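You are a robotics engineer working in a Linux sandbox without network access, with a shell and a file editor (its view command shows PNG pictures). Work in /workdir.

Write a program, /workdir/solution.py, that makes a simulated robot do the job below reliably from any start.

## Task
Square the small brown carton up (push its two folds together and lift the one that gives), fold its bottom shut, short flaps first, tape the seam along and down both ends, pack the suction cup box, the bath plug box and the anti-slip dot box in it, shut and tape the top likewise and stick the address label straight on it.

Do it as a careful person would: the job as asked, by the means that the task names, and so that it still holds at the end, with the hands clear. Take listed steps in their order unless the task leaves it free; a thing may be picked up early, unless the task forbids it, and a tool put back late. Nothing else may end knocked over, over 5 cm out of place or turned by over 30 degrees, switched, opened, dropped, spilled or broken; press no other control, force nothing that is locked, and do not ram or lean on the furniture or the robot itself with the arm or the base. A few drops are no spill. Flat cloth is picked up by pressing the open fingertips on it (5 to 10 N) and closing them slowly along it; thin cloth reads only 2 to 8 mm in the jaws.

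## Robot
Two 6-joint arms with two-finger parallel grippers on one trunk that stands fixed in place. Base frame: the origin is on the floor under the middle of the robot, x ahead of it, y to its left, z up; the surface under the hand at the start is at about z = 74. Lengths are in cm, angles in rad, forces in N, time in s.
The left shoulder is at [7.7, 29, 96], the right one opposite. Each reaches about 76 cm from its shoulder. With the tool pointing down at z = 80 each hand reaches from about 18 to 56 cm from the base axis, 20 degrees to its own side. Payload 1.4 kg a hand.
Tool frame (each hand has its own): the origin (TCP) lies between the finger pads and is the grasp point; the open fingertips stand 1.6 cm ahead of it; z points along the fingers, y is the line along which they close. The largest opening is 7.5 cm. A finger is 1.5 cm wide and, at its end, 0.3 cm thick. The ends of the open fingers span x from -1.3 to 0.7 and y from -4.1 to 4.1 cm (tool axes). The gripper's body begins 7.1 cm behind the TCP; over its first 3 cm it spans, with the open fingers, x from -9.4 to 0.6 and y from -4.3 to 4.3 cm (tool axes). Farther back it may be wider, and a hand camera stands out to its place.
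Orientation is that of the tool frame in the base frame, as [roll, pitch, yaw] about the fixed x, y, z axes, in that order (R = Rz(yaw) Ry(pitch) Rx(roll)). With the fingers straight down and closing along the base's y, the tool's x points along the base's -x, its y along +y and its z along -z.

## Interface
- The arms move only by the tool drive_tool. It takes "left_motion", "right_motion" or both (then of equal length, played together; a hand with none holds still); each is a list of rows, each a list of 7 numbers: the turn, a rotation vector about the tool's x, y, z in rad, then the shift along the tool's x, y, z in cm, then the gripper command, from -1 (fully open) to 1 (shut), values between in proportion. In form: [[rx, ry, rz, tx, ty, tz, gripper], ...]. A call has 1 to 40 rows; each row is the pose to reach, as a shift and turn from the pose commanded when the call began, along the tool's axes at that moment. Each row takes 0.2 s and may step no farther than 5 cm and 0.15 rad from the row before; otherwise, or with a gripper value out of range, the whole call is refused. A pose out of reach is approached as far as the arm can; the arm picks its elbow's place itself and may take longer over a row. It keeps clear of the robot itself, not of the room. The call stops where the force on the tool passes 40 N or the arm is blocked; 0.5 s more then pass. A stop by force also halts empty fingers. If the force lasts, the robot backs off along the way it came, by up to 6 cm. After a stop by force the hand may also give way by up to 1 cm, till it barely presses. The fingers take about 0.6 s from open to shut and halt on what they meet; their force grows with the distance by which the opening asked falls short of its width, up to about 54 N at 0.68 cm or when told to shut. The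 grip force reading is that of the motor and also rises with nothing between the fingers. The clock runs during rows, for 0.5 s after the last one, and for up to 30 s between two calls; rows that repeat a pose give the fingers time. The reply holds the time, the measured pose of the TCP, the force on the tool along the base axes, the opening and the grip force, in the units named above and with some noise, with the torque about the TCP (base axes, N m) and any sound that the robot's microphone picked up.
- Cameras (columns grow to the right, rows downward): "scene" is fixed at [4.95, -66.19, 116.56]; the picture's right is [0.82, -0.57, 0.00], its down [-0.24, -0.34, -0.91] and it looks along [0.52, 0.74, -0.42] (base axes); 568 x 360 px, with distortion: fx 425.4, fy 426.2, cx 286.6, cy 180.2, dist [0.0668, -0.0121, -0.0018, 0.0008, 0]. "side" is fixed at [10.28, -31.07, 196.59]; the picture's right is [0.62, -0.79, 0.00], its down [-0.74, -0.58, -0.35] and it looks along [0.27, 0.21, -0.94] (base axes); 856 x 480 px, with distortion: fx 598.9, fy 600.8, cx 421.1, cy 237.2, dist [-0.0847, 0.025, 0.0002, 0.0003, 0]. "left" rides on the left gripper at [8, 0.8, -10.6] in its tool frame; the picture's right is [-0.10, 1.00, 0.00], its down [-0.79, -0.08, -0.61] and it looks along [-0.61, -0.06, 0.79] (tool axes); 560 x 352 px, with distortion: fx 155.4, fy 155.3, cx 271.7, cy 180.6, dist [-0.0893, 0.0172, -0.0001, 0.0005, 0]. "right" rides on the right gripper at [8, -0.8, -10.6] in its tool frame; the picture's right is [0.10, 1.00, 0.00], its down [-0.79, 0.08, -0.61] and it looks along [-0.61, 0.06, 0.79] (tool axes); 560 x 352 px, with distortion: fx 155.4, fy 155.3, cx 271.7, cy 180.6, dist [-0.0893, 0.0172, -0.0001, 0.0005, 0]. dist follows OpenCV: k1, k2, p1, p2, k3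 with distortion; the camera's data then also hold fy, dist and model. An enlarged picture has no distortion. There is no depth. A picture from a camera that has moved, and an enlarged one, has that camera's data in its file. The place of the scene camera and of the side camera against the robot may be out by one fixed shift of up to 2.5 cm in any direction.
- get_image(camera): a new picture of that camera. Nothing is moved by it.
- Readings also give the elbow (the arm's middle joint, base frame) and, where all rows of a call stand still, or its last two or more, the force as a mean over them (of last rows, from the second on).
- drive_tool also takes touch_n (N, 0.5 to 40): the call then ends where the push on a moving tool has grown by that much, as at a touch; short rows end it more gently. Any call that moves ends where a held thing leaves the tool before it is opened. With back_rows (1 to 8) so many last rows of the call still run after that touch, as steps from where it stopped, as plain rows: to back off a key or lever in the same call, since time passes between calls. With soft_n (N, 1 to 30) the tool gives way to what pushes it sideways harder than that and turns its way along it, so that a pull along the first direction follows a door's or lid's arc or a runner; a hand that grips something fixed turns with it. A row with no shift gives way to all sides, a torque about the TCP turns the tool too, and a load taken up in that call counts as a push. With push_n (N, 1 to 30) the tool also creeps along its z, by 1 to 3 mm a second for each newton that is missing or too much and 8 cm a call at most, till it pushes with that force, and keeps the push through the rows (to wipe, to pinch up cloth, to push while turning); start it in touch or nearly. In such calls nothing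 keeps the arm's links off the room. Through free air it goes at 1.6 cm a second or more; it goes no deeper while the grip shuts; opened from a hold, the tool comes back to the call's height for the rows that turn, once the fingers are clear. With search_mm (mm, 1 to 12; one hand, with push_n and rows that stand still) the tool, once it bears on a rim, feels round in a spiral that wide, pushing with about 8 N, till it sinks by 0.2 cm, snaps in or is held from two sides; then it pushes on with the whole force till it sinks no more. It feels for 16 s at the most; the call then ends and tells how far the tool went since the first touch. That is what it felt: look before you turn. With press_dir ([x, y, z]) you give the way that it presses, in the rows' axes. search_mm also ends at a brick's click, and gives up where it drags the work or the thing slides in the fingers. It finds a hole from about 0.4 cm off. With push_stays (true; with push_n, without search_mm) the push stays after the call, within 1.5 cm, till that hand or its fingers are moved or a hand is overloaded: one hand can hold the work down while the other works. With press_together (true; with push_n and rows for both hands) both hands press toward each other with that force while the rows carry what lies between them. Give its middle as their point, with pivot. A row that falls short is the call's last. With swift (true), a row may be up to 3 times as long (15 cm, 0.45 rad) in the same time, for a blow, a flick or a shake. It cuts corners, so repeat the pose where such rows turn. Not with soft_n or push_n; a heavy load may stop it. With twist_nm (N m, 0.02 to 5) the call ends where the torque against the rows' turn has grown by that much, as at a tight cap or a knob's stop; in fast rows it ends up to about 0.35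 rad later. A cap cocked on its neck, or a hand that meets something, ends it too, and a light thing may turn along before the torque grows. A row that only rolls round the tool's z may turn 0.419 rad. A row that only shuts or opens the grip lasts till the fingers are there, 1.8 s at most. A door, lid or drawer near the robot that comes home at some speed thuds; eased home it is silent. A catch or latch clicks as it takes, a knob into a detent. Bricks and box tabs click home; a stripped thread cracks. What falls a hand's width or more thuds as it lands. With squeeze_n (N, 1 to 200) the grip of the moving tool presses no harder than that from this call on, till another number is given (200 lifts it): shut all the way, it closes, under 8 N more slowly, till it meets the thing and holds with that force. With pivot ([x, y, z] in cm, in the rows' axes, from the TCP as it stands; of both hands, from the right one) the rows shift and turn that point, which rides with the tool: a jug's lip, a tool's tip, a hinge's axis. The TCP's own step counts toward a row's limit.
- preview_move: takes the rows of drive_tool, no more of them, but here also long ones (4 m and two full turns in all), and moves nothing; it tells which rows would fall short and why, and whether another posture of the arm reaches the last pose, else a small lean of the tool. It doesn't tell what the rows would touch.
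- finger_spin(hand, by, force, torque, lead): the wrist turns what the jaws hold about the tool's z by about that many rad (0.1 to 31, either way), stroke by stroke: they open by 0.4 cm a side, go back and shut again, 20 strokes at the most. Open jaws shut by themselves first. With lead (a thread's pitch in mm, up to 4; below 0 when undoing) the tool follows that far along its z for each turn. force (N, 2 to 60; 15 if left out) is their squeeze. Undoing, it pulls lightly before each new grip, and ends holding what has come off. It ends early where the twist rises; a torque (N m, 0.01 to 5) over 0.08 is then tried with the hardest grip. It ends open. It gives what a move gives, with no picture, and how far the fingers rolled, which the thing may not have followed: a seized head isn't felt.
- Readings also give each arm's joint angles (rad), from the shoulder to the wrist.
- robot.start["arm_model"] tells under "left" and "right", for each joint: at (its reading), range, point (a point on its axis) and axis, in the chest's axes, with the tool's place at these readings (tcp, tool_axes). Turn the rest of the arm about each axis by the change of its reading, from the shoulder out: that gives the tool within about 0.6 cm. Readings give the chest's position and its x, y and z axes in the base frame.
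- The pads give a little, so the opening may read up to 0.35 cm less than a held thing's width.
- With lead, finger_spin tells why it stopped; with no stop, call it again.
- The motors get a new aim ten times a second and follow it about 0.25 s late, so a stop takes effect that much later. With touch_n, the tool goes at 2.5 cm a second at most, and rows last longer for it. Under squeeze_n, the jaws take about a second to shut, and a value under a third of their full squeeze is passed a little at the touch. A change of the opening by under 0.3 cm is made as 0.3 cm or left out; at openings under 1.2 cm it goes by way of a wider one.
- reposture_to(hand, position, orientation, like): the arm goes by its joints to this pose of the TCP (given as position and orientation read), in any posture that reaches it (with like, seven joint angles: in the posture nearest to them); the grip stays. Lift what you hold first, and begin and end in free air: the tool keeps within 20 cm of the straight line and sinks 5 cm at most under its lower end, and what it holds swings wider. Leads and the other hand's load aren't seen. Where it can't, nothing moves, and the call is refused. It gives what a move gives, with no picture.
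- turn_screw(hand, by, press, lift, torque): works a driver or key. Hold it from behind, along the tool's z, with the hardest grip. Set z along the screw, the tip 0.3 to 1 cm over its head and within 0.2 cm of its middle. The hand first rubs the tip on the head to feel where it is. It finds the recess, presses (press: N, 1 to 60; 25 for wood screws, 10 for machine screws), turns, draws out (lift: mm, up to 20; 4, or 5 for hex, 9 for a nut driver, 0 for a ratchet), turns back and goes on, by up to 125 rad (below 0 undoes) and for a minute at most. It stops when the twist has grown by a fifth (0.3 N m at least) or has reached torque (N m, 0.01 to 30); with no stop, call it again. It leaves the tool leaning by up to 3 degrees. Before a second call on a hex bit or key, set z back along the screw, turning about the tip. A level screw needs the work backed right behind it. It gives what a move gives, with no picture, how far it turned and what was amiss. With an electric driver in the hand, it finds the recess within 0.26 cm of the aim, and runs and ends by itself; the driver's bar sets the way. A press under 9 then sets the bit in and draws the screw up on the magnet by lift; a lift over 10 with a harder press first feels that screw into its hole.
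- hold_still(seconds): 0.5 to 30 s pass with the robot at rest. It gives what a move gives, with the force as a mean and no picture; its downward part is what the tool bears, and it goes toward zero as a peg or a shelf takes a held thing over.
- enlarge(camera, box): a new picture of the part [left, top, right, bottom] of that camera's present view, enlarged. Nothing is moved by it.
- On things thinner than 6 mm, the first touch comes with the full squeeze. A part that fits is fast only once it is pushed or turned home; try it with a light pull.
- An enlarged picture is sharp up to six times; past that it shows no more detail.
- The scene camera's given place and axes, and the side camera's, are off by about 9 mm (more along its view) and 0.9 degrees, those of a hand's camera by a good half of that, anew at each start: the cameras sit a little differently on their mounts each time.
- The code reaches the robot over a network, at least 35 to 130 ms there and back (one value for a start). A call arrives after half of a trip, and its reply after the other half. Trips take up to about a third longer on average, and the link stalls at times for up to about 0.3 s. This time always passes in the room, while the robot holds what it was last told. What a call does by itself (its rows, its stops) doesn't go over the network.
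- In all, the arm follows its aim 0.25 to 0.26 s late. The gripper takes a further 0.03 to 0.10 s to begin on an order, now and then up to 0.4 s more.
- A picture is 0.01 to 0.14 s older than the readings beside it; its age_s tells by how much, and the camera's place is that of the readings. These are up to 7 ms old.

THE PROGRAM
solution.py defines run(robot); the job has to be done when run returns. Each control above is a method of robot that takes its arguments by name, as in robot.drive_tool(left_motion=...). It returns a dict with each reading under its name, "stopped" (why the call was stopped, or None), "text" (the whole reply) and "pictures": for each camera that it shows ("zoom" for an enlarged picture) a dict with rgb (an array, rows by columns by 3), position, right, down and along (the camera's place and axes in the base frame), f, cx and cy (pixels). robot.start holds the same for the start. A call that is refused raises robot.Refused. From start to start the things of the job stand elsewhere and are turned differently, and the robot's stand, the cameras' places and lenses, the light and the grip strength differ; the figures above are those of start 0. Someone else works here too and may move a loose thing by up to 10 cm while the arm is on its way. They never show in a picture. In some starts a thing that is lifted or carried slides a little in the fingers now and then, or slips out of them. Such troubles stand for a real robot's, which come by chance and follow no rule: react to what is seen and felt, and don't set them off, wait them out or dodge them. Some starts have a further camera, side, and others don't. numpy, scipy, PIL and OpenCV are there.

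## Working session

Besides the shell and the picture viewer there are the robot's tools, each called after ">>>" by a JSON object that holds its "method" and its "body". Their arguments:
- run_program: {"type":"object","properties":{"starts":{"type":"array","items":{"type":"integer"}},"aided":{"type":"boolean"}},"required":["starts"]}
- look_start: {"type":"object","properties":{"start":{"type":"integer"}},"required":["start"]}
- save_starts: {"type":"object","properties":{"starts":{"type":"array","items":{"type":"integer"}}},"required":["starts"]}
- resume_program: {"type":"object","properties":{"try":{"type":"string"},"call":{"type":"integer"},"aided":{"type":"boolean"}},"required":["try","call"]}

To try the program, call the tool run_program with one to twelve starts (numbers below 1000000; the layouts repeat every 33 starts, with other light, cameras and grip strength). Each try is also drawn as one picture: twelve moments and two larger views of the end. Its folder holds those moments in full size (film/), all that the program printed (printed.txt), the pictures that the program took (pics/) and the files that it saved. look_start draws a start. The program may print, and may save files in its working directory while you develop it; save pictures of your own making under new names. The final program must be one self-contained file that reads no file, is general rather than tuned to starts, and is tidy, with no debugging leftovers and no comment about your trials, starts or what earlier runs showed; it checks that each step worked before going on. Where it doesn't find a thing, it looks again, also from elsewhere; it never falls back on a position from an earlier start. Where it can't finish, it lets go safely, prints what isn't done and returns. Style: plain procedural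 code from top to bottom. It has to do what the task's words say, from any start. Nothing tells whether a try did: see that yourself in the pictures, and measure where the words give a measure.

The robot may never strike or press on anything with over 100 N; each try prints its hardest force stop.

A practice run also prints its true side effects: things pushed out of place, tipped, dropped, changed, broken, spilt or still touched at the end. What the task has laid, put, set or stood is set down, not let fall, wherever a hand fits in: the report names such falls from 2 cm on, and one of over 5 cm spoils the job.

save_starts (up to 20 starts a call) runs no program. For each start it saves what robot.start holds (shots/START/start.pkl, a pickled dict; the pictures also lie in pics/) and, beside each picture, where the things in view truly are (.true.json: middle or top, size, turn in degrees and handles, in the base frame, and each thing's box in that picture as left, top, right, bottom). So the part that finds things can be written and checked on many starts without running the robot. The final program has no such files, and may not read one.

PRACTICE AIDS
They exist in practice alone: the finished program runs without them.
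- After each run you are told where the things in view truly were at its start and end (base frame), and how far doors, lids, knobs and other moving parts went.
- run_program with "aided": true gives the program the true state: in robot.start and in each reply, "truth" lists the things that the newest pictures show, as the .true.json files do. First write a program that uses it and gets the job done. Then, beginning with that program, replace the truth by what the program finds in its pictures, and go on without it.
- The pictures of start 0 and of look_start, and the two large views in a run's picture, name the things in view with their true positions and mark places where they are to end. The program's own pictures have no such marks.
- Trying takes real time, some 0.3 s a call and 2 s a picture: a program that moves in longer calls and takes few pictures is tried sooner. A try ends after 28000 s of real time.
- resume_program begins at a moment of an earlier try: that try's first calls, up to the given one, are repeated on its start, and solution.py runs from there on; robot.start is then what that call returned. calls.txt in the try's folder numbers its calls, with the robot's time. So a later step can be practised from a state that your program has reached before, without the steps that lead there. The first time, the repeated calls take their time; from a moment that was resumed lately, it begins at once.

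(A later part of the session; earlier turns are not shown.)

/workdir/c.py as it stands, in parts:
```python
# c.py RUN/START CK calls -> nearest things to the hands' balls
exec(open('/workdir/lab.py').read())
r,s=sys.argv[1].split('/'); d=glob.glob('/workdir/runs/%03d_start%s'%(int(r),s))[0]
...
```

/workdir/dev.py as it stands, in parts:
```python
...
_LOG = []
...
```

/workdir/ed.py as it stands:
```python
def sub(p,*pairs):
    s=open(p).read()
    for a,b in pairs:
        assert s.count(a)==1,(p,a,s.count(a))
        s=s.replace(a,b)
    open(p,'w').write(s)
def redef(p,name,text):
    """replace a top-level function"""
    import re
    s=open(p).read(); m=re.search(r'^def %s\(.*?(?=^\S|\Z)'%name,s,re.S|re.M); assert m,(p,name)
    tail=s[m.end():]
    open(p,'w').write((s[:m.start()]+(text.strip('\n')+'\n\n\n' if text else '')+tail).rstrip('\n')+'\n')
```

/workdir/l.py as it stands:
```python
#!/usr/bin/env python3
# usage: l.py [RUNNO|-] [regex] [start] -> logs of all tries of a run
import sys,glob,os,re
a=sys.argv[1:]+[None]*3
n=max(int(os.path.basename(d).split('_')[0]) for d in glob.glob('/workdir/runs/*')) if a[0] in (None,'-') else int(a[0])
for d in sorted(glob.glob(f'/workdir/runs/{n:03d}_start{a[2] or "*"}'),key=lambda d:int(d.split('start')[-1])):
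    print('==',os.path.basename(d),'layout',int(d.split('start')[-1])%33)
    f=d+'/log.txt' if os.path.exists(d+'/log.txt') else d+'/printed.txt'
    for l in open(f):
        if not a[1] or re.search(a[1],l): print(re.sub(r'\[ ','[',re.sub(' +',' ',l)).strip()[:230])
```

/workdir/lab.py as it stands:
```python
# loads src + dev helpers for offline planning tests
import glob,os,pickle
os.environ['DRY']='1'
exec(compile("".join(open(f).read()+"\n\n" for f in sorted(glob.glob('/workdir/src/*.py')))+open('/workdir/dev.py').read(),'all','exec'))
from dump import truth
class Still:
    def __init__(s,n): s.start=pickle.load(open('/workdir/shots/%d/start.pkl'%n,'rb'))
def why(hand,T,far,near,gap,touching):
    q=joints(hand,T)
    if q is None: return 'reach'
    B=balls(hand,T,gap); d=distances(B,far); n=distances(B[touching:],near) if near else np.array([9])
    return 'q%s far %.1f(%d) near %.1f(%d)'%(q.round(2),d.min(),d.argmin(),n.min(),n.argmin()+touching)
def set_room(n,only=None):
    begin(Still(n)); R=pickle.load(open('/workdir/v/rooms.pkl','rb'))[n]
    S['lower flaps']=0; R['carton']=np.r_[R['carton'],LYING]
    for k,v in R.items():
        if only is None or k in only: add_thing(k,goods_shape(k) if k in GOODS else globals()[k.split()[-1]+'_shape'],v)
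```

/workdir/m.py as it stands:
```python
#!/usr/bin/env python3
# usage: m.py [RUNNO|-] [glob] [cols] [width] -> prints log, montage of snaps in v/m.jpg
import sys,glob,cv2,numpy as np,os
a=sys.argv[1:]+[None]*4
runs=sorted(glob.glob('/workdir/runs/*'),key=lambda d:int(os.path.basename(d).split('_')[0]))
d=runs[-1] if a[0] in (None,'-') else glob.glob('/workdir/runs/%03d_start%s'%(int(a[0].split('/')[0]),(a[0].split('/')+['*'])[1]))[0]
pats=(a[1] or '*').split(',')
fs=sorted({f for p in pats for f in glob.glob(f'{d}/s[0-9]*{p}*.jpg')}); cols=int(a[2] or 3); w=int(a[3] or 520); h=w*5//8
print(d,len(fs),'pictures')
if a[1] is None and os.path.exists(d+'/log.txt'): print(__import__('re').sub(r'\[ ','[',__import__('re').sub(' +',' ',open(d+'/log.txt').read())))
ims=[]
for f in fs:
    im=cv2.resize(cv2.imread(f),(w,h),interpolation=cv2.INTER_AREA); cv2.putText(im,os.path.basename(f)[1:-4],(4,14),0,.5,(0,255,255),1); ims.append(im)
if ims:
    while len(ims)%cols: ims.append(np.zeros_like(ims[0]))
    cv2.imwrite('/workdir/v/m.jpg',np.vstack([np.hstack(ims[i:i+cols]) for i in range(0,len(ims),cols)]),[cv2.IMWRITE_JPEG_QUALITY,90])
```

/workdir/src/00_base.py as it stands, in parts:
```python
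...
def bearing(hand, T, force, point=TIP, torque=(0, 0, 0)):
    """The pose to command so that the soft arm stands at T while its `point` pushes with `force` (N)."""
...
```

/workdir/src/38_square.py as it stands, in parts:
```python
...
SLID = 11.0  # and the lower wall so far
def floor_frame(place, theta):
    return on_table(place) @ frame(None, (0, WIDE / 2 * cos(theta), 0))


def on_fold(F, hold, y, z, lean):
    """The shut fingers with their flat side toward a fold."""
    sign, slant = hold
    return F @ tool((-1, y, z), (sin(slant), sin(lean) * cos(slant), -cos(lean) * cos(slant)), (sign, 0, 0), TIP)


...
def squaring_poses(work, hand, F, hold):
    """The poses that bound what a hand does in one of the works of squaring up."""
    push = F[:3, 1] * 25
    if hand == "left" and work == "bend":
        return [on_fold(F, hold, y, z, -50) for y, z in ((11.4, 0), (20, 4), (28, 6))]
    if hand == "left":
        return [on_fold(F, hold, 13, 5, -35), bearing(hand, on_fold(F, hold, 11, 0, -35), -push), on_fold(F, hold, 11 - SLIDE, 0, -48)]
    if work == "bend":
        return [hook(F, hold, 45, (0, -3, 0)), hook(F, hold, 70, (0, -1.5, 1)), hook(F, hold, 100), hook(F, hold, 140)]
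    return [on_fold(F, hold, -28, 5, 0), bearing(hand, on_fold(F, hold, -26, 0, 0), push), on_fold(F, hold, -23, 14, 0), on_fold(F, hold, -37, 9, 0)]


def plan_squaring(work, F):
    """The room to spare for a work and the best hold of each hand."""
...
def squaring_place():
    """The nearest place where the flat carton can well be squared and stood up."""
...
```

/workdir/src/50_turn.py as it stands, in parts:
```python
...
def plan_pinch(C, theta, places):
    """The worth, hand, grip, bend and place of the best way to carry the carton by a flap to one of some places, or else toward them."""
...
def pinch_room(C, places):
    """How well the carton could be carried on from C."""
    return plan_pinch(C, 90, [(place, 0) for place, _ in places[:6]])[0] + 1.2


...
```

View /workdir/v/m.jpg

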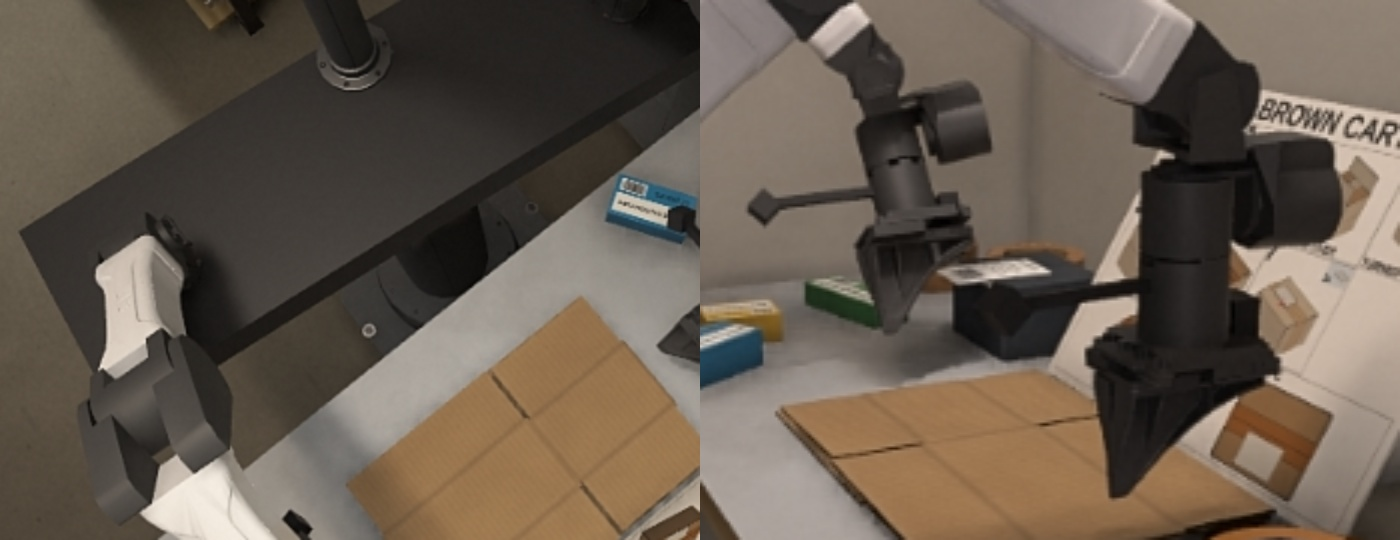

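```bash
cd /workdir && export OMP_NUM_THREADS=1 && python - <<'EOF'
from ed import *
P='/workdir/src/38_square.py'
sub(P,("return [on_fold(F, hold, 13, 5, -35), bearing(hand, on_fold(F, hold, 11, 0, -35), -push), on_fold(F, hold, 11 - SLIDE, 0, -48)]",
"return [on_fold(F, hold, 13, 5, -35), on_fold(F, hold, 13, 0, -42), bearing(hand, on_fold(F, hold, 12, 0, -35), -push), on_fold(F, hold, 11 - SLIDE, 0, -42)]"),
("return [on_fold(F, hold, -28, 5, 0), bearing","return [on_fold(F, hold, -28, 0, 0), bearing"))
sub('/workdir/src/50_turn.py',('''    return plan_pinch(C, 90, [(place, 0) for place, _ in places[:6]])[0] + 1.2''','''    return plan_pinch(C, 90, [(place, 0) for place, _ in places[:6]])[0] + 1.2 if places else -9.0'''))
EOF
cat > k2.py <<'EOF'
exec(open('/workdir/lab.py').read())
from multiprocessing import Pool
def one(n):
    global SLIDE,SLID
    SLIDE=SLID=0
    set_room(n); _LOG.clear(); t=time.time(); p=squaring_place(); F=floor_frame(p,2)
    return n,_LOG[-1][16:],'lift %.1f %s'%plan_squaring('lift',F),'bend %.1f %s'%plan_squaring('bend',F),'%.0fs'%(time.time()-t)
with Pool(2) as p:
    for o in p.imap(one,range(32)): print(re.sub(r"'left': |'right': | +(?= )",'',' '.join(map(str,o))))
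EOF
timeout 570 python k2.py
```

```text
0 [ 45. -14. 3.] [ 45. -14. 3.] 1.20 lift 1.5 {(-1, 0), (-1, 0)} bend 1.5 {(-1, 0), (-1, 15)} 3s
1 [48. 10. 40.] [48. 10. 30.] 1.20 lift 1.5 {(-1, 0), (-1, 25)} bend 1.4 {(-1, -5), (-1, 30)} 5s
2 [51. 11. 36.] [54. 8. 26.] 1.20 lift 1.5 {(-1, 5), (-1, 35)} bend 1.5 {(-1, 35), (-1, 40)} 9s
3 [ 51. -16. -1.] [ 51. -16. -1.] 1.20 lift 1.5 {(-1, 15), (-1, 5)} bend 1.5 {(-1, 15), (-1, 15)} 3s
4 [ 46. -12. -9.] [ 46. -12. -9.] 1.20 lift 1.5 {(-1, 0), (-1, 0)} bend 1.5 {(-1, 5), (-1, 15)} 3s
5 [54. 18. 27.] [48. 15. 37.] -9.40 lift 1.5 {(-1, 0), (-1, 40)} bend 1.2 {(-1, -5), (-1, 40)} 25s
6 [46. -8. 7.] [46. -8. 7.] 1.20 lift 1.5 {(-1, 15), (-1, 0)} bend 1.5 {(-1, 15), (-1, 15)} 3s
7 [ 47. -24. -6.] [ 47. -24. -6.] 1.20 lift 1.5 {(-1, 15), (-1, 0)} bend 1.5 {(-1, 15), (-1, 15)} 3s
8 [ 47. -14. -3.] [ 47. -14. -3.] 1.20 lift 1.5 {(-1, 15), (-1, 0)} bend 1.5 {(-1, 15), (-1, 15)} 3s
9 [ 51. -8. -10.] [ 51. -8. -10.] 1.20 lift 1.5 {(-1, 5), (-1, 0)} bend 1.5 {(-1, 20), (-1, 25)} 3s
10 [ 51. -12. 11.] [ 51. -12. 11.] 0.87 lift 1.5 {(-1, 0), (-1, 10)} bend 1.5 {(-1, 0), (-1, 15)} 3s
11 [ 32. -23. -61.] [ 38. -20. -31.] 1.20 lift 1.5 {(-1, 10), (-1, -5)} bend 1.5 {(-1, 35), (-1, 15)} 7s
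12 [ 38. -18. 12.] [ 38. -18. 12.] 0.90 lift 1.5 {(-1, 0), (-1, 0)} bend 0.9 {(-1, 0), (1, -15)} 3s
13 [ 35. -22. -12.] [ 38. -22. -12.] 1.20 lift 1.5 {(-1, 0), (-1, 0)} bend 1.5 {(-1, 0), (-1, 15)} 3s
14 [ 41. -24. 4.] [ 44. -24. -6.] 1.19 lift 1.5 {(-1, 0), (-1, 0)} bend 1.2 {(-1, 0), (1, 15)} 3s
15 [ 43. -14. -0.] [ 43. -14. -0.] 0.91 lift 1.5 {(-1, 0), (-1, 0)} bend 1.5 {(-1, 0), (-1, 15)} 3s
16 [38. -6. -7.] [38. -6. -7.] 1.11 lift 1.5 {(-1, 0), (-1, 0)} bend 1.5 {(-1, 5), (-1, 15)} 3s
17 [ 41. -21. 3.] [ 41. -21. 3.] 1.20 lift 1.5 {(-1, 0), (-1, 0)} bend 1.5 {(-1, 0), (1, -15)} 3s
18 [49. -6. 6.] [49. -6. 6.] 1.20 lift 1.5 {(-1, 15), (-1, 5)} bend 1.5 {(-1, 15), (-1, 15)} 3s
19 [ 40. -17. -5.] [ 40. -17. -5.] 0.88 lift 1.5 {(-1, 15), (-1, 0)} bend 1.5 {(-1, 15), (-1, 15)} 3s
20 [ 49. -19. 5.] [ 49. -19. 5.] 0.96 lift 1.5 {(-1, 0), (-1, 5)} bend 1.3 {(-1, 0), (1, 15)} 2s
21 [ 40. -10. 9.] [ 40. -10. 9.] 1.20 lift 1.5 {(-1, 0), (-1, 0)} bend 1.5 {(-1, 0), (-1, 15)} 3s
22 [ 49. -16. -4.] [ 49. -16. -4.] 1.20 lift 1.5 {(-1, 15), (-1, 0)} bend 1.5 {(-1, 15), (-1, 15)} 3s
23 [50. 9. 57.] [50. -0. 27.] 0.71 lift 1.5 {(-1, 0), (-1, 25)} bend 0.7 {(-1, 25), (-1, 15)} 11s
24 [ 42. -18. 4.] [ 42. -18. 4.] 1.20 lift 1.5 {(-1, 0), (-1, 0)} bend 1.5 {(-1, 0), (1, -5)} 3s
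25 [ 40. -12. -9.] [ 40. -12. -9.] 0.95 lift 1.5 {(-1, 5), (-1, 0)} bend 1.5 {(-1, 5), (-1, 15)} 3s
26 [ 38. -23. -6.] [ 38. -23. -6.] 1.20 lift 1.5 {(-1, 0), (-1, 0)} bend 1.4 {(-1, 30), (1, -5)} 3s
27 [ 40. -14. 15.] [ 40. -14. 15.] 1.01 lift 1.5 {(-1, 0), (-1, 0)} bend 1.4 {(-1, -5), (1, -15)} 3s
28 [ 48. -22. 14.] [ 48. -19. 4.] 1.20 lift 1.5 {(-1, 10), (-1, 0)} bend 1.2 {(-1, 10), (1, 15)} 3s
29 [ 25. -19. -67.] [ 34. -19. -37.] -1.94 lift -0.2 {(-1, 15), (-1, -15)} bend 1.5 {(-1, 30), (1, -10)} 7s
30 [ 49. -18. -6.] [ 49. -18. -6.] 1.20 lift 1.5 {(-1, 0), (-1, 0)} bend 1.5 {(-1, 0), (-1, 15)} 3s
31 [ 42. -16. -5.] [ 42. -16. -5.] 1.20 lift 1.5 {(-1, 0), (-1, 0)} bend 1.5 {(-1, 0), (-1, 15)} 3s
```

```bash
cd /workdir && ./l.py 63 '' 103 | awk '/==== 4/,/FAILED/' | cut -c1-170; ./m.py 63/103 in,top,down 3 520 >/dev/null
```

```text
! ==== 4 tape the bottom t265 ck s4 call 112
! shift gun right spare 1.8 bonus -0.2 [63. -40. 359.] [57 -39 40]
#120 t285 gripped R p[54.2 -42.6 76.5] e[0.1 -0.1 0.1] a0.2 F[-3 0 1] g2.2
#138 t308 gripped R p[52.5 -46.2 76.4] e[-0.1 -0.1 -0.1] a0.5 F[-3 1 0] g2.2
! straddle (8, 30, 1) 1.20
#148 see carton [41.7 -7.8] [44. 88. 97. 96. 104. 107. 0.] err [0.2 -0.1] [1 0 6 5 -1 3] s84 n244 d0.07 [77, 76, 75]
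#152 see in hand [-0. -0.1] [0.3 0.2 0. 0.1] s44 n104 d2.42 ck ready0 call 152
#153 roll [-13.5 -5. 0. 0. 0. ] -> [-13.4 0.1 -5.2] 1 gun [0.3 0.3 0.1] box [0.5 0.1]
#154 drive_tool heard: rip
#154 roll [-12.5 -4.8 0. 7. 0. ] -> [-11.9 0.2 -4.8] 1 gun [-0. 0.3 0.2] box [0.5 0.1]
#155 drive_tool heard: rip
#155 roll [-12.5 -0.5 0. 5. 3. ] -> [-8.3 -0. 1.1] 5 gun [0.3 0.3 0.2] box [0.5 0.1]
#156 roll [-12.2 0.8 0. 3. 3. ] -> [-8.9 -0.1 2.1] 4 gun [0.4 0.2 0.1] box [0.5 0.1]
#157 drive_tool heard: rip, rip
#157 roll [-3. 1.2 0. 2. -7. ] -> [-1.3 0.3 1. ] 3 gun [0.4 0.2 0.2] box [0.5 0.1]
#162 drive_tool heard: rip, rip, rip
#162 roll [8. 1.2 -48. 0. -7. ] -> [7.4 0.5 1. ] -48 gun [0.5 -0. -0.2] box [0.5 0.2]
#163 drive_tool heard: rip
#163 roll [12. 1.2 -48. -1. -6. ] -> [10.3 1.1 1.1] -51 gun [0.5 -0. -0.3] box [0.5 0.2]
#164 roll [12. 1.2 -48. 1. -6. ] -> [14.1 -0.2 -0.9] -44 gun [0.6 -0.1 -0.4] box [0.5 0.2]
#166 drive_tool heard: rip
#166 roll [12.5 -2. -48. -6. -1. ] -> [12.1 0.1 -2.1] -48 gun [1. -0. -0.4] box [0.5 0.2]
#167 drive_tool heard: rip
#167 roll [12.5 -5. -48. -6. 0. ] -> [12.1 -0.1 -4.6] -48 gun [1. -0. -0.4] box [0.5 0.2]
#168 roll [12.5 -5. -48. -6. -2. ] -> [12.1 0.2 -5.3] -48 gun [1. 0. -0.5] box [0.5 0.2]
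#170 roll [13. -5. -48. 0. 0.] -> [13.6 -0.4 -4.8] -47 gun [0.6 -0.1 -0.4] box [0.5 0.2]
#171 roll [19.5 -5. -18. 0. 0. ] -> [19.4 0.2 -5. ] -18 gun [0.6 0. -0.3] box [0.5 0.2]
#173 drive_tool heard: snap
#173 roll [19.5 6. -10. 0. 0. ] -> [19.5 0. 6.2] -10 gun [1. 0.2 -0.2] box [0.5 0.2]
#180 see carton [41.7 -7.9] [44. 88. 96. 93. 104. 107. 0.] err [0.1 -0.1] [1 0 6 3 1 4] s86 n263 d0.07 [79, 75, 77, 77]
shows tape [0.75 1. 0.02]
! ==== 5 turn the carton over t382 ck s5 call 180
! places 30 [42. -6. 52.] 5.4 [42. -8. 46.] 5.1
! topple 1.4 (1, (60, 60), (20, 42)) (-1, (0, 60), (0, 60)) [42. -8. 60.]
guide 0.00 wall 93 | 1 1 0 ? | LOW 91 91 103 103 [41.3 -8. 86.7] yaw 44 tip 180
guide 0.50 wall 93 | 1 1 0 ? | LOW 91 91 103 103 [41.3 -8. 87.9] yaw 60 tip 172
guide 1.00 wall 93 | 1 3 ? -0 | LOW 91 91 102 102 [41. -8.2 88.2] yaw 60 tip 134
#195 see carton [41.5 -8.4] [70. 92. 1. 1. -1. 1. -90.] err [0.2 -0.1] [0 0 0 0 -1 1] s92 n278 d0.08 [85, 34]
! ==== 6 pack the suction cup box t422 ck s6 call 195
! places 30 [42. -6. 52.] 5.4 [42. -8. 46.] 5.2
! pinch 5.3 right [0, -3.5, -30, 1] 15 [42. -10. 52.]
#202 t446 pinched R p[41.1 -19.7 91.6] e[0.5 -0.2 0.6] a1.2 F[2 -1 -2] g0.3
#203 t451 set R p[49.5 -5.8 90.7] e[0.1 0. 0.4] a0.8 F[-1 -1 1] g0.3
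wall 93 | 1 1 0 -0 | LOW 91 91 102 102 [41.9 -9.8 79.3] yaw 52 tip 0
#209 see carton [42. -9.9] [52. 93. -0. 2. 1. 1. 0.] err [0.1 -0. ] [0 0 -1 1 1 1] s85 n268 d0.09 [79, 40]
#214 see carton [42. -9.9] [52. 93. -1. 3. 1. 0. 0.] err [0.1 -0. ] [0 0 -2 0 1 0] s91 n280 d0.08 [85, 60]
#214 see suction [38.2 23. ] [36.] err [0.2 0.1] [1] s63 n19 d0.41
! shift suction cup box left spare 2.0 bonus -0.8 [38. 23. 34.] [35. 11. 330.]
#223 t478 gripped L p[38.5 22.8 77. ] e[0.3 -0.2 0.1] a0.5 F[-1 1 0] g5.1
#240 t502 gripped R p[34.8 11.1 76.8] e[-0.1 -0.2 -0.6] a0.6 F[-2 -2 -1] g5.1
#246 see in hand [-0. -0.1] [0.1 0.3 0. -0.4] s76 n38 d1.51
boxes suct [-1.2 -0. -2. ] 1
! ==== 7 pack the anti-slip dot box t520 ck s7 call 253
! shift anti-slip dot box left spare 1.2 bonus 0.0 [35. 40. 35.] [35. 11. 330.]
#265 t531 gripped L p[34.3 39.8 76.3] e[-0.2 0. -0.1] a0.5 F[0 0 0] g4.4
#284 t559 gripped R p[34.7 11. 76.2] e[0. -0. -0.1] a0.1 F[0 1 1] g4.5
#290 see in hand [-0.1 -1.9] [0.1 0.3 0. -0.2] s71 n38 d1.54
boxes suct [0.3 -0.1 -2.7] 6 anti [5.7 -0.2 -2.2] -3
! ==== 8 pack the bath plug box t576 ck s8 call 297
#301 see carton [43.1 -9.6] [54. 93. -1. 0. -1. 0. -0.] err [0.2 0. ] [0 0 0 -1 0 0] s89 n327 d0.08
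! shift bath plug box left spare 1.8 bonus -0.8 [55. 30. 55.] [35. -25. 330.]
#311 t590 gripped L p[55.1 30. 76.4] e[0.1 0. 0.1] a0.3 F[-2 1 1] g5.4
#321 see bath pl [35.4 -24.7] [-27.] err [0.1 -0.1] [4] s45 n47 d0.21
#332 t624 gripped R p[34.8 -24.5 76.4] e[-0.5 0. -0.3] a0.9 F[1 0 1] g5.4
#338 see in hand [-0. -0.4] [0.1 -0. 0. 0.2] s75 n28 d1.96
boxes suct [0.3 -0.1 -2.7] 5 bath [2. 0.3 0.6] 0 anti [6.1 -0.3 -2.2] 0
! ==== 9 fold the short top flaps t645 ck s9 call 345
! short 1.18 (-3.5, -1, 0, 0, 0) (-3.5, -1, 0, 30, 0)
pinched wall 93 | ? 0 110 128 | [44. -9. 79.2] yaw 54 tip 0
#373 see carton [44.2 -9. ] [54. 93. -2. -2. 107. 101. -0.] err [0.1 -0. ] [0 0 0 -2 41 25] s95 n329 d0.08 [89, 89, 89, 89]
! ==== 10 fold the long top flaps t677 ck s10 call 373
#373 see carton [44.2 -9. ] [54. 93. -2. -2. 107. 101. -0.] err [0.2 -0. ] [0 0 0 -2 41 24] s95 n330 d0.08
! long -0.09 (1, 30, -30) (-1, 40, 0)
#379 see carton [44.1 -9.1] [54. 93. -3. 2. 107. 97. -0.] err [0.1 -0.1] [0 0 -1 1 42 20] s91 n311 d0.08
push 4.3999999999999995 8 wall 91 | 5 9 66 77 | [46. -8. 79.2] yaw 51 tip 0
push 4.3999999999999995 10 wall 91 | 5 9 66 77 | [46. -8. 79.2] yaw 51 tip 0
push 4.3999999999999995 12 wall 91 | 5 9 66 77 | [46. -8. 79.2] yaw 51 tip 0
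push 4.3999999999999995 14 wall 91 | 5 9 66 77 | [46. -8. 79.2] yaw 51 tip 0
push 0 2 wall 91 | 5 2 66 77 | [45.9 -8.5 79.2] yaw 49 tip 0
#393 see carton [43.5 -8.3] [50. 93. 46. -4. 107. 101. -0.] err [0.2 0.1] [-1 2 43 -5 41 24] s58 n260 d0.12 [47, 54, 48]
!! FAILED fold the long top flaps the long flaps do not stay half shut
```

View /workdir/v/m.jpg

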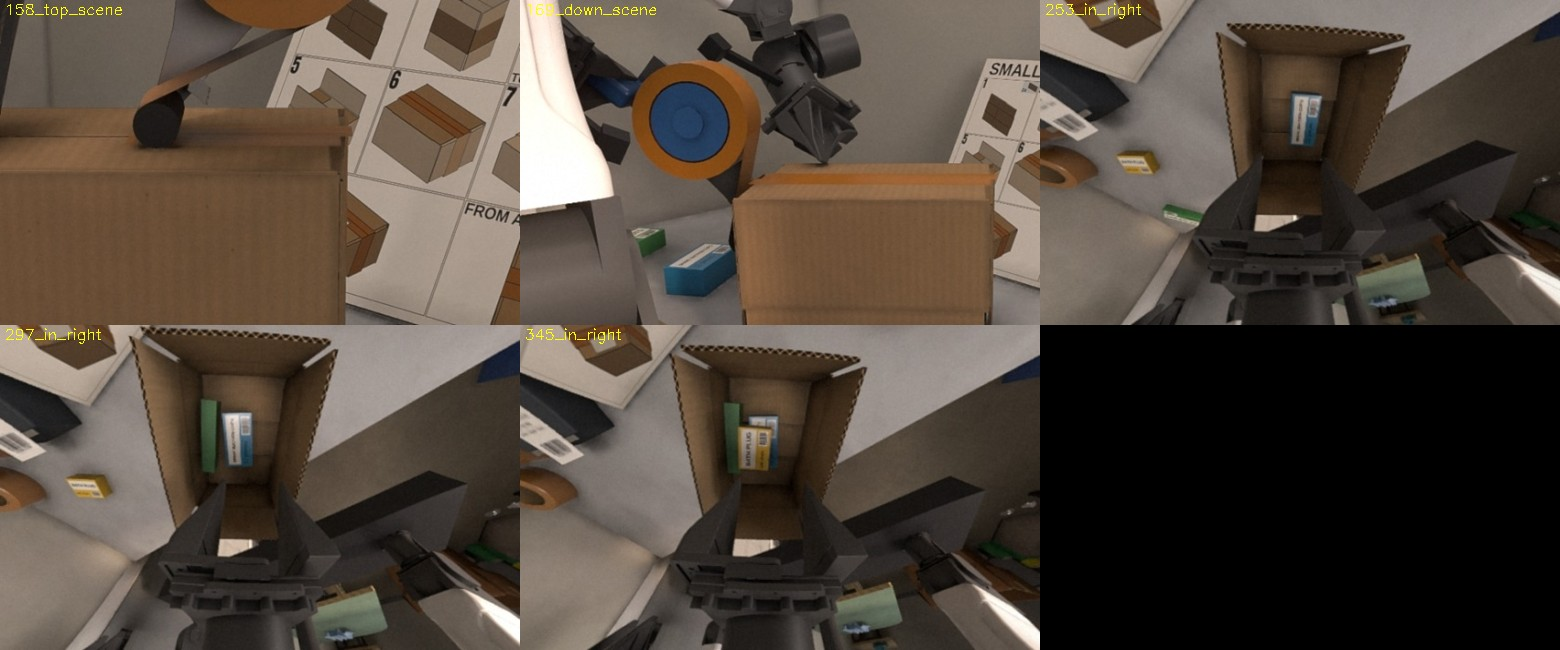

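```bash
cd /workdir && wc -l src/*.py && cat src/00_base.py src/10_carton.py
```

```text
   323 src/00_base.py
   122 src/10_carton.py
   201 src/20_clear.py
   317 src/30_sight.py
   210 src/35_survey.py
   148 src/37_hold.py
   177 src/38_square.py
   159 src/40_fold.py
   167 src/50_turn.py
   203 src/60_tape.py
    54 src/65_pack.py
    91 src/70_label.py
   124 src/80_job.py
     4 src/99_main.py
  2300 total
"""Erect, tape, pack, shut and label a small carton with two arms."""
import math
import re
from itertools import product

import cv2
import numpy as np
from scipy.optimize import least_squares
from scipy.spatial.transform import Rotation

HANDS = ("left", "right")
OPEN, SHUT = -1.0, 1.0
UP = np.array([0.0, 0.0, 1.0])
S = {}  # all that is known about the robot and the room in this run


class Failed(Exception):
    """A step could not be done."""


# ---------------------------------------------------------------- geometry

def vec(*values):
    return np.array(values, float)


def unit(v):
    v = np.asarray(v, float)
    return v / np.linalg.norm(v)


def cross(a, b):
    return np.array([a[1] * b[2] - a[2] * b[1], a[2] * b[0] - a[0] * b[2], a[0] * b[1] - a[1] * b[0]])


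def wrap(angle, period=360.0):
    return (angle + period / 2) % period - period / 2


def turn(axis, degrees):
    """Rotation matrix about an axis."""
    return cv2.Rodrigues(unit(axis) * math.radians(degrees))[0]


def rotvec(R):
    return Rotation.from_matrix(R).as_rotvec()


def frame(R=None, p=(0, 0, 0)):
    T = np.eye(4)
    if R is not None:
        T[:3, :3] = R
    T[:3, 3] = p
    return T


def inv(T):
    return frame(T[:3, :3].T, -T[:3, :3].T @ T[:3, 3])


def at(T, points):
    return np.asarray(points, float) @ T[:3, :3].T + T[:3, 3]


def shifted(T, by):
    return frame(T[:3, :3], T[:3, 3] + by)


def turned(T, point, axis, degrees):
    R = turn(axis, degrees)
    return frame(R @ T[:3, :3], point + R @ (T[:3, 3] - point))


def blend(A, B, t):
    R = A[:3, :3] @ cv2.Rodrigues(rotvec(A[:3, :3].T @ B[:3, :3]) * t)[0]
    return frame(R, A[:3, 3] + t * (B[:3, 3] - A[:3, 3]))


def apart(A, B):
    """Distance in cm and angle in rad between two poses."""
    c = (np.trace(A[:3, :3].T @ B[:3, :3]) - 1) / 2
    return np.linalg.norm(A[:3, 3] - B[:3, 3]), math.acos(min(1.0, max(-1.0, c)))


def tool(point, z, x, local=(0, 0, 0)):
    """Tool pose with the fingers along z, its x axis toward x and the tool's point `local` at `point`."""
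    z = unit(z)
    x = unit(np.asarray(x, float) - z * (z @ np.asarray(x, float)))
    R = np.column_stack([x, cross(z, x), z])
    return frame(R, np.asarray(point, float) - R @ np.asarray(local, float))


# ---------------------------------------------------------------- the arms

ARM_BASE = {"left": vec(6, 30, 96), "right": vec(6, -30, 96)}
UPPER_ARM, FOREARM, WRIST_LINK, TILT_MOTOR = 26.4, 25.23, 7.4, 9.5
WRIST = vec(-4.4, 0, -16.63)
TIP = vec(0, 0, 1.6)
AS_READ = np.zeros(9)
STIFFNESS = vec(76, 76, 80, 12.5, 10.3, 10)  # N m a rad
JOINT_PLAY = np.radians([0.22, 0.7, 0.7, 0.6, 0.5, 0.45])  # by so much a joint trails its command
JOINT_LOW = vec(-2.55, -1.536, 0.035, -1.536, -1.536, -2.059)
JOINT_HIGH = vec(2.55, 2.059, 3.054, 1.536, 1.536, 2.059)


def joints(hand, T, skew=None):
    """Joint readings (heading, shoulder, elbow, pitch, side tilt, roll) for a tool pose, or None.

    An arm's skew is what its joints truly stand at beyond their readings, and the shift of its base."""
    skew = S["skew"][hand] if skew is None else skew
    w = T[:3, :3] @ WRIST + T[:3, 3] - ARM_BASE[hand] - skew[6:]
    heading = math.atan2(w[1], w[0])
    out = vec(math.cos(heading), math.sin(heading), 0)
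    side = vec(-out[1], out[0], 0)
    z = T[:3, 2]
    tilt = math.asin(min(1.0, max(-1.0, z @ side)))
    slope = math.atan2(z[2], z @ out)
    r = w @ out - 2.0 - WRIST_LINK * math.cos(slope)
    h = w[2] - WRIST_LINK * math.sin(slope)
    d = math.hypot(r, h)
    c = (d * d - UPPER_ARM ** 2 - FOREARM ** 2) / (2 * UPPER_ARM * FOREARM)
    if abs(c) > 1:
        return None
    bend = math.acos(c)
    rise = math.atan2(h, r) + math.atan2(FOREARM * math.sin(bend), UPPER_ARM + FOREARM * math.cos(bend))
    shoulder = math.pi / 2 - rise
    elbow = 1.811 - shoulder - (rise - bend)
    pitch = wrap(math.pi / 2 - shoulder - elbow - slope, 2 * math.pi)
    x0 = out * math.sin(slope) - UP * math.cos(slope)
    roll = math.atan2(T[:3, 0] @ cross(z, x0), T[:3, 0] @ x0)
    return vec(heading, shoulder, elbow, pitch, tilt, roll) - skew[:6]


def reached(hand, T):
    q = joints(hand, T)
    if q is None:
        raise Failed("a pose is out of the %s arm's reach" % hand)
    return q


def arm_chain(hand, q, skew=None):
    """Tool pose and the points shoulder, elbow, pitch joint, wrist and end of the tilt motor for joint readings."""
    skew = S["skew"][hand] if skew is None else skew
    q = q + skew[:6]
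    out = vec(math.cos(q[0]), math.sin(q[0]), 0)
    side = vec(-out[1], out[0], 0)
    slopes = (math.pi / 2 - q[1], 1.811 - q[1] - q[2], math.pi / 2 - q[1] - q[2] - q[3])
    points = [ARM_BASE[hand] + skew[6:] + 2.0 * out]
    for length, slope in zip((UPPER_ARM, FOREARM, WRIST_LINK), slopes):
        d = out * math.cos(slope) + UP * math.sin(slope)
        points.append(points[-1] + length * d)
    z = d * math.cos(q[4]) + side * math.sin(q[4])
    x0 = out * math.sin(slope) - UP * math.cos(slope)
    return tool(points[-1], z, x0 * math.cos(q[5]) + cross(z, x0) * math.sin(q[5]), WRIST), points + [points[-1] - TILT_MOTOR * x0]


def slack(hand, T):
    """How far, in rad, the arm stays from its limits at a tool pose; negative when out of reach."""
    q = joints(hand, T)
    if q is None:
        return -1.0
    return float(min((q - JOINT_LOW).min(), (JOINT_HIGH - q).min(), q[2] - 0.45, 2.9 - q[2]))


def bearing(hand, T, force, point=TIP, torque=(0, 0, 0)):
    """The pose to command so that the soft arm stands at T while its `point` pushes with `force` (N)."""
    q, load = joints(hand, T), np.zeros(6)
    if q is None:
        return T
    for i in range(6):
        U = arm_chain(hand, q + 1e-4 * np.eye(6)[i])[0]
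        spin = U[:3, :3] @ T[:3, :3].T
        load[i] = (at(U, point) - at(T, point)) @ force / 1e-2 + vec(spin[2, 1], spin[0, 2], spin[1, 0]) @ torque / 1e-4
    return arm_chain(hand, np.clip(q + load / STIFFNESS, JOINT_LOW + 0.01, JOINT_HIGH - 0.01))[0]


def note(reply):
    """Keep the readings of a reply."""
    for hand in HANDS:
        if hand + "_position" in reply:
            R = Rotation.from_euler("xyz", reply[hand + "_orientation"]).as_matrix()
            S["read"][hand] = frame(R, reply[hand + "_position"])
            q = joints(hand, S["read"][hand], AS_READ)
            S["pose"][hand] = S["read"][hand] if q is None else arm_chain(hand, q)[0]
            S["force"][hand] = np.array(reply[hand + "_ft_force"], float)
            S["gap"][hand] = float(reply[hand + "_finger_gap"])
    return reply


def skew_for(hand, offsets, shift):
    """The skew for joint offsets in degrees; with no further shift the readings hold in the middle of the arm's work."""
    work = tool((38, ARM_BASE[hand][1] * 2 / 3, 80), -UP, (-1, 0, 0))
    skew = np.r_[np.radians(offsets), 0, 0, 0]
    skew[6:] = work[:3, 3] - arm_chain(hand, joints(hand, work, AS_READ), skew)[0][:3, 3] + shift
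    return skew


def set_skew(hand, skew):
    for kept in (S["pose"], S["aim"]):
        kept[hand] = arm_chain(hand, reached(hand, kept[hand]), skew)[0]
    S["skew"][hand] = skew


def gap_command(cm):
    return 1.0 - 2.0 * min(max(cm, 0.0), 7.5) / 7.5


def line(A, B, cm=2.5, rad=0.11, least=1):
    """Poses from A (left out) to B in even steps."""
    d, a = apart(A, B)
    n = max(least, math.ceil(d / cm - 1e-6), math.ceil(a / rad - 1e-6))
    return [blend(A, B, (i + 1) / n) for i in range(n)]


def through(start, poses, cm=2.5, rad=0.11):
    path = []
    for T in poses:
        path += line(path[-1] if path else start, T, cm, rad)
    return path


def ahead_of_friction(hand, path):
    """The poses to command for a path: each joint is led by as much as its friction makes it trail."""
    sent, last = [], joints(hand, S["aim"][hand])
    for T in path:
        q = joints(hand, T)
        if q is not None and last is not None:
            S["lead"][hand] = np.clip(S["lead"][hand] + 4 * (q - last) / JOINT_PLAY, -1, 1)
            T = arm_chain(hand, np.clip(q + S["lead"][hand] * S["play"][hand], JOINT_LOW + 0.005, JOINT_HIGH - 0.005), AS_READ)[0]
        sent.append(T)
        last = q
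    return sent


def drive(robot, paths, grips=None, **options):
    """Play lists of tool poses, one a row, given in the base frame for one hand or both."""
    S["grip"].update(grips or {})
    S["views"].clear()
    count = max(len(p) for p in paths.values())
    rows = {hand: [S["sent"][hand]] for hand in paths}
    for poses in zip(*[ahead_of_friction(hand, path + path[-1:] * (count - len(path))) for hand, path in paths.items()]):
        parts = max(len(line(rows[hand][-1], T, 4.9, 0.148)) for hand, T in zip(paths, poses))
        for hand, T in zip(paths, poses):
            rows[hand] += line(rows[hand][-1], T, 4.9, 0.148, parts)
    first = 1
    while first < len(rows[hand]):
        motions = {}
        for hand in paths:
            steps = [inv(S["sent"][hand]) @ T for T in rows[hand][first:first + 40]]
            motions[hand + "_motion"] = [[float(v) for v in (*rotvec(D[:3, :3]), *D[:3, 3], S["grip"][hand])] for D in steps]
        reply = note(robot.drive_tool(**motions, **options))
        cut_short = reply["stopped"] or "out of reach" in reply["text"]
        for hand in paths:
            S["aim"][hand] = S["pose"][hand].copy() if cut_short else paths[hand][-1]
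            S["sent"][hand] = S["read"][hand].copy() if cut_short else rows[hand][:first + 40][-1]
            S["lead"][hand] *= not cut_short
        slipped = re.search(r"row (\d+) \((\w+) hand\): the held thing left", reply["text"])
        if slipped and slipped[2] in S["held"]:
            raise Failed("the %s slipped from the fingers" % S["held"][slipped[2]]["name"])
        if slipped:
            first = min(first + int(slipped[1]), len(rows[hand]) - 1)
            parts = max(len(line(S["sent"][hand], rows[hand][first], 2.0, 0.1)) for hand in paths)
            rows = {hand: [None] + line(S["sent"][hand], rows[hand][first], 2.0, 0.1, parts) + rows[hand][first + 1:] for hand in paths}
            first = 1
        elif cut_short:
            break
        else:
            first += 40
    return reply


def move(robot, hand, *poses, cm=2.5, rad=0.11, grip=None, **options):
    path = through(S["aim"][hand], poses, cm, rad)
    return drive(robot, {hand: path}, None if grip is None else {hand: grip}, **options)


def move_both(robot, left, right, cm=2.5, rad=0.11, **options):
    """Take both hands through their lists of poses in step."""
    paths = {hand: [S["aim"][hand]] for hand in HANDS}
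    for goals in zip(left, right):
        count = max(len(line(paths[hand][-1], T, cm, rad)) for hand, T in zip(HANDS, goals))
        for hand, T in zip(HANDS, goals):
            paths[hand] += line(paths[hand][-1], T, cm, rad, count)
    return drive(robot, {hand: path[1:] for hand, path in paths.items()}, **options)


def settle(robot, hand, T, within=0.2):
    """Bring a hand to a pose nearby, and make up for what its readings say it falls short."""
    aim = T
    for _ in range(3):
        move(robot, hand, aim, cm=1.5)
        miss = T[:3, 3] - S["pose"][hand][:3, 3]
        if np.abs(miss).max() < within:
            break
        aim = shifted(aim, np.clip(0.7 * miss, -0.5, 0.5))


def set_grip(robot, hand, value, rows=3, **options):
    return drive(robot, {hand: [S["aim"][hand]] * rows}, {hand: value}, **options)


def wait(robot, seconds):
    note(robot.hold_still(seconds=seconds))


def joint_path(hand, A, B, cm=4.0, rad=0.14):
    """Poses from A to B along a straight line in joint space."""
    a, b = reached(hand, A), reached(hand, B)
    n = 1
    while True:
        path = [arm_chain(hand, a + (b - a) * (i + 1) / n)[0] for i in range(n)]
        steps = np.array([apart(P, Q) for P, Q in zip([A] + path, path)])
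        worst = max(steps[:, 0].max() / cm, steps[:, 1].max() / rad)
        if worst <= 1:
            return path
        n = max(n + 1, int(n * worst))


def begin(robot):
    S.clear()
    S.update(read={}, pose={}, force={}, gap={}, load={}, held={}, things={}, cameras={}, views={}, grip=dict.fromkeys(HANDS, OPEN), skew=dict.fromkeys(HANDS, AS_READ))
    note(robot.start)
    S.update(aim=dict(S["pose"]), sent=dict(S["read"]), lead={hand: np.zeros(6) for hand in HANDS}, play=dict.fromkeys(HANDS, JOINT_PLAY))
# ---------------------------------------------------------------- the things on the table
# A thing is a set of coloured blocks (pose, half sizes, colour) that depends on a few numbers, first of all x, y and turn.

TABLE = 74.0


def sin(degrees):
    return math.sin(math.radians(degrees))


def cos(degrees):
    return math.cos(math.radians(degrees))


def yaw_of(v):
    return math.degrees(math.atan2(v[1], v[0]))


def block(T, size, kind=""):
    return T, np.asarray(size, float) / 2, kind


def ring(T, inner, outer, height, kind):
    """A twelve-sided stand-in for a ring."""
    middle = frame(None, ((inner + 0.99 * outer) / 2, 0, 0))
    return [block(T @ frame(turn(UP, a)) @ middle, (0.99 * outer - inner, 0.53 * outer, height), kind) for a in range(0, 360, 30)]


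def on_table(numbers, height=0.0):
    return frame(turn(UP, numbers[2]), (numbers[0], numbers[1], TABLE + height))


def add_thing(name, shape, numbers):
    S["things"][name] = dict(shape=shape, numbers=np.array(numbers, float))


def numbers_of(name):
    return S["things"][name]["numbers"]


def parts_of(name, numbers=None):
    return S["things"][name]["shape"](numbers_of(name) if numbers is None else numbers)


GOODS = {"suction cup box": ("blue", (10, 5.2, 3.6)), "bath plug box": ("yellow", (7.5, 5.5, 3)), "anti-slip dot box": ("green", (13, 4.5, 2.6))}


def goods_shape(name):
    kind, size = GOODS[name]
    return lambda numbers: [block(on_table(numbers, size[2] / 2), size, kind)]


# The carton's frame: origin in the middle of the tube, z toward the end that is worked on next, x toward the long wall
# that is the far one when it stands. Its numbers: x, y, turn, the angle of its corners, those of the upper flaps and its tilt.

LONG, WIDE, HIGH, FLAP, CARD = 22.0, 15.0, 10.1, 7.6, 0.35
FAR, NEAR, LEFT, RIGHT = SIDES = range(4)
STANDING, LYING, UPSIDE_DOWN = 0, -90, -180
PLACE, THETA, FLAPS, LONG_FLAPS, SHORT_FLAPS, TILT = slice(3), 3, slice(4, 8), slice(4, 6), slice(6, 8), 8


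def wall(side, theta):
    """Middle of a wall, its direction round the tube, its outward normal, half its length and half its height."""
    across, sign = vec(sin(theta), -cos(theta), 0), 1 if side in (FAR, LEFT) else -1
    if side in (FAR, NEAR):
        normal = vec(sign, 0, 0)
        return sign * across * WIDE / 2 + normal * CARD / 2, vec(0, 1, 0), normal, LONG / 2, HIGH / 2
    normal = sign * vec(cos(theta), sin(theta), 0)
    return vec(0, sign * LONG / 2, 0) + normal * CARD / 2, across, normal, WIDE / 2, HIGH / 2 - CARD


def flap(side, theta, angle, end=1):
    """Middle of a flap's hinge, the hinge's direction, the flap's direction, its outward normal and half its width."""
    middle, along, normal, half, high = wall(side, theta)
    out = UP * end
    return middle + out * high, along, out * cos(angle) - normal * sin(angle), normal * cos(angle) + out * sin(angle), half - 0.45


def carton_blocks(C, theta, angles=(0, 0, 0, 0), without=None):
    blocks = []
    for side in SIDES:
        middle, along, normal, half, high = wall(side, theta)
        blocks.append(block(C @ frame(np.column_stack([along, normal, cross(along, normal)]), middle), (2 * (half + CARD), CARD, 2 * high), "card"))
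        for end, angle in [(-1, S["lower flaps"])] + [(1, angles[side])] * (side != without):
            hinge, along, out, normal, half = flap(side, theta, angle, end)
            blocks.append(block(C @ frame(np.column_stack([along, out, cross(along, out)]), hinge + out * FLAP / 2), (2 * half, FLAP, CARD), "card"))
    return blocks


def carton_corners(theta):
    low = HIGH / 2 + (CARD / 2 if S["lower flaps"] else FLAP)
    return np.array([(x * (WIDE / 2 * sin(theta) + CARD), y * (LONG / 2 + CARD) - x * WIDE / 2 * cos(theta), z)
                     for x in (-1, 1) for y in (-1, 1) for z in (-low, HIGH / 2 + FLAP)])


def resting(place, tilt, theta, hover=0.0):
    """The carton's frame with its lowest corner on the table."""
    R = turn(UP, place[2]) @ turn((0, 1, 0), tilt)
    return frame(R, (place[0], place[1], TABLE + hover - (carton_corners(theta) @ R[2]).min()))


def bulk(C, theta):
    """One block round the carton."""
    corners = carton_corners(theta)
    return block(C @ frame(None, corners.mean(axis=0)), np.ptp(corners, axis=0))


def carton_shape(numbers):
    return carton_blocks(resting(numbers, numbers[TILT], numbers[THETA]), numbers[THETA], numbers[FLAPS])


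def carton():
    """The carton's frame and the angle of its corners."""
    numbers = numbers_of("carton")
    return resting(numbers, numbers[TILT], numbers[THETA]), numbers[THETA]


def carton_but(which, values):
    """The carton's numbers with some of them changed."""
    numbers = numbers_of("carton").copy()
    numbers[which] = values
    return numbers
```

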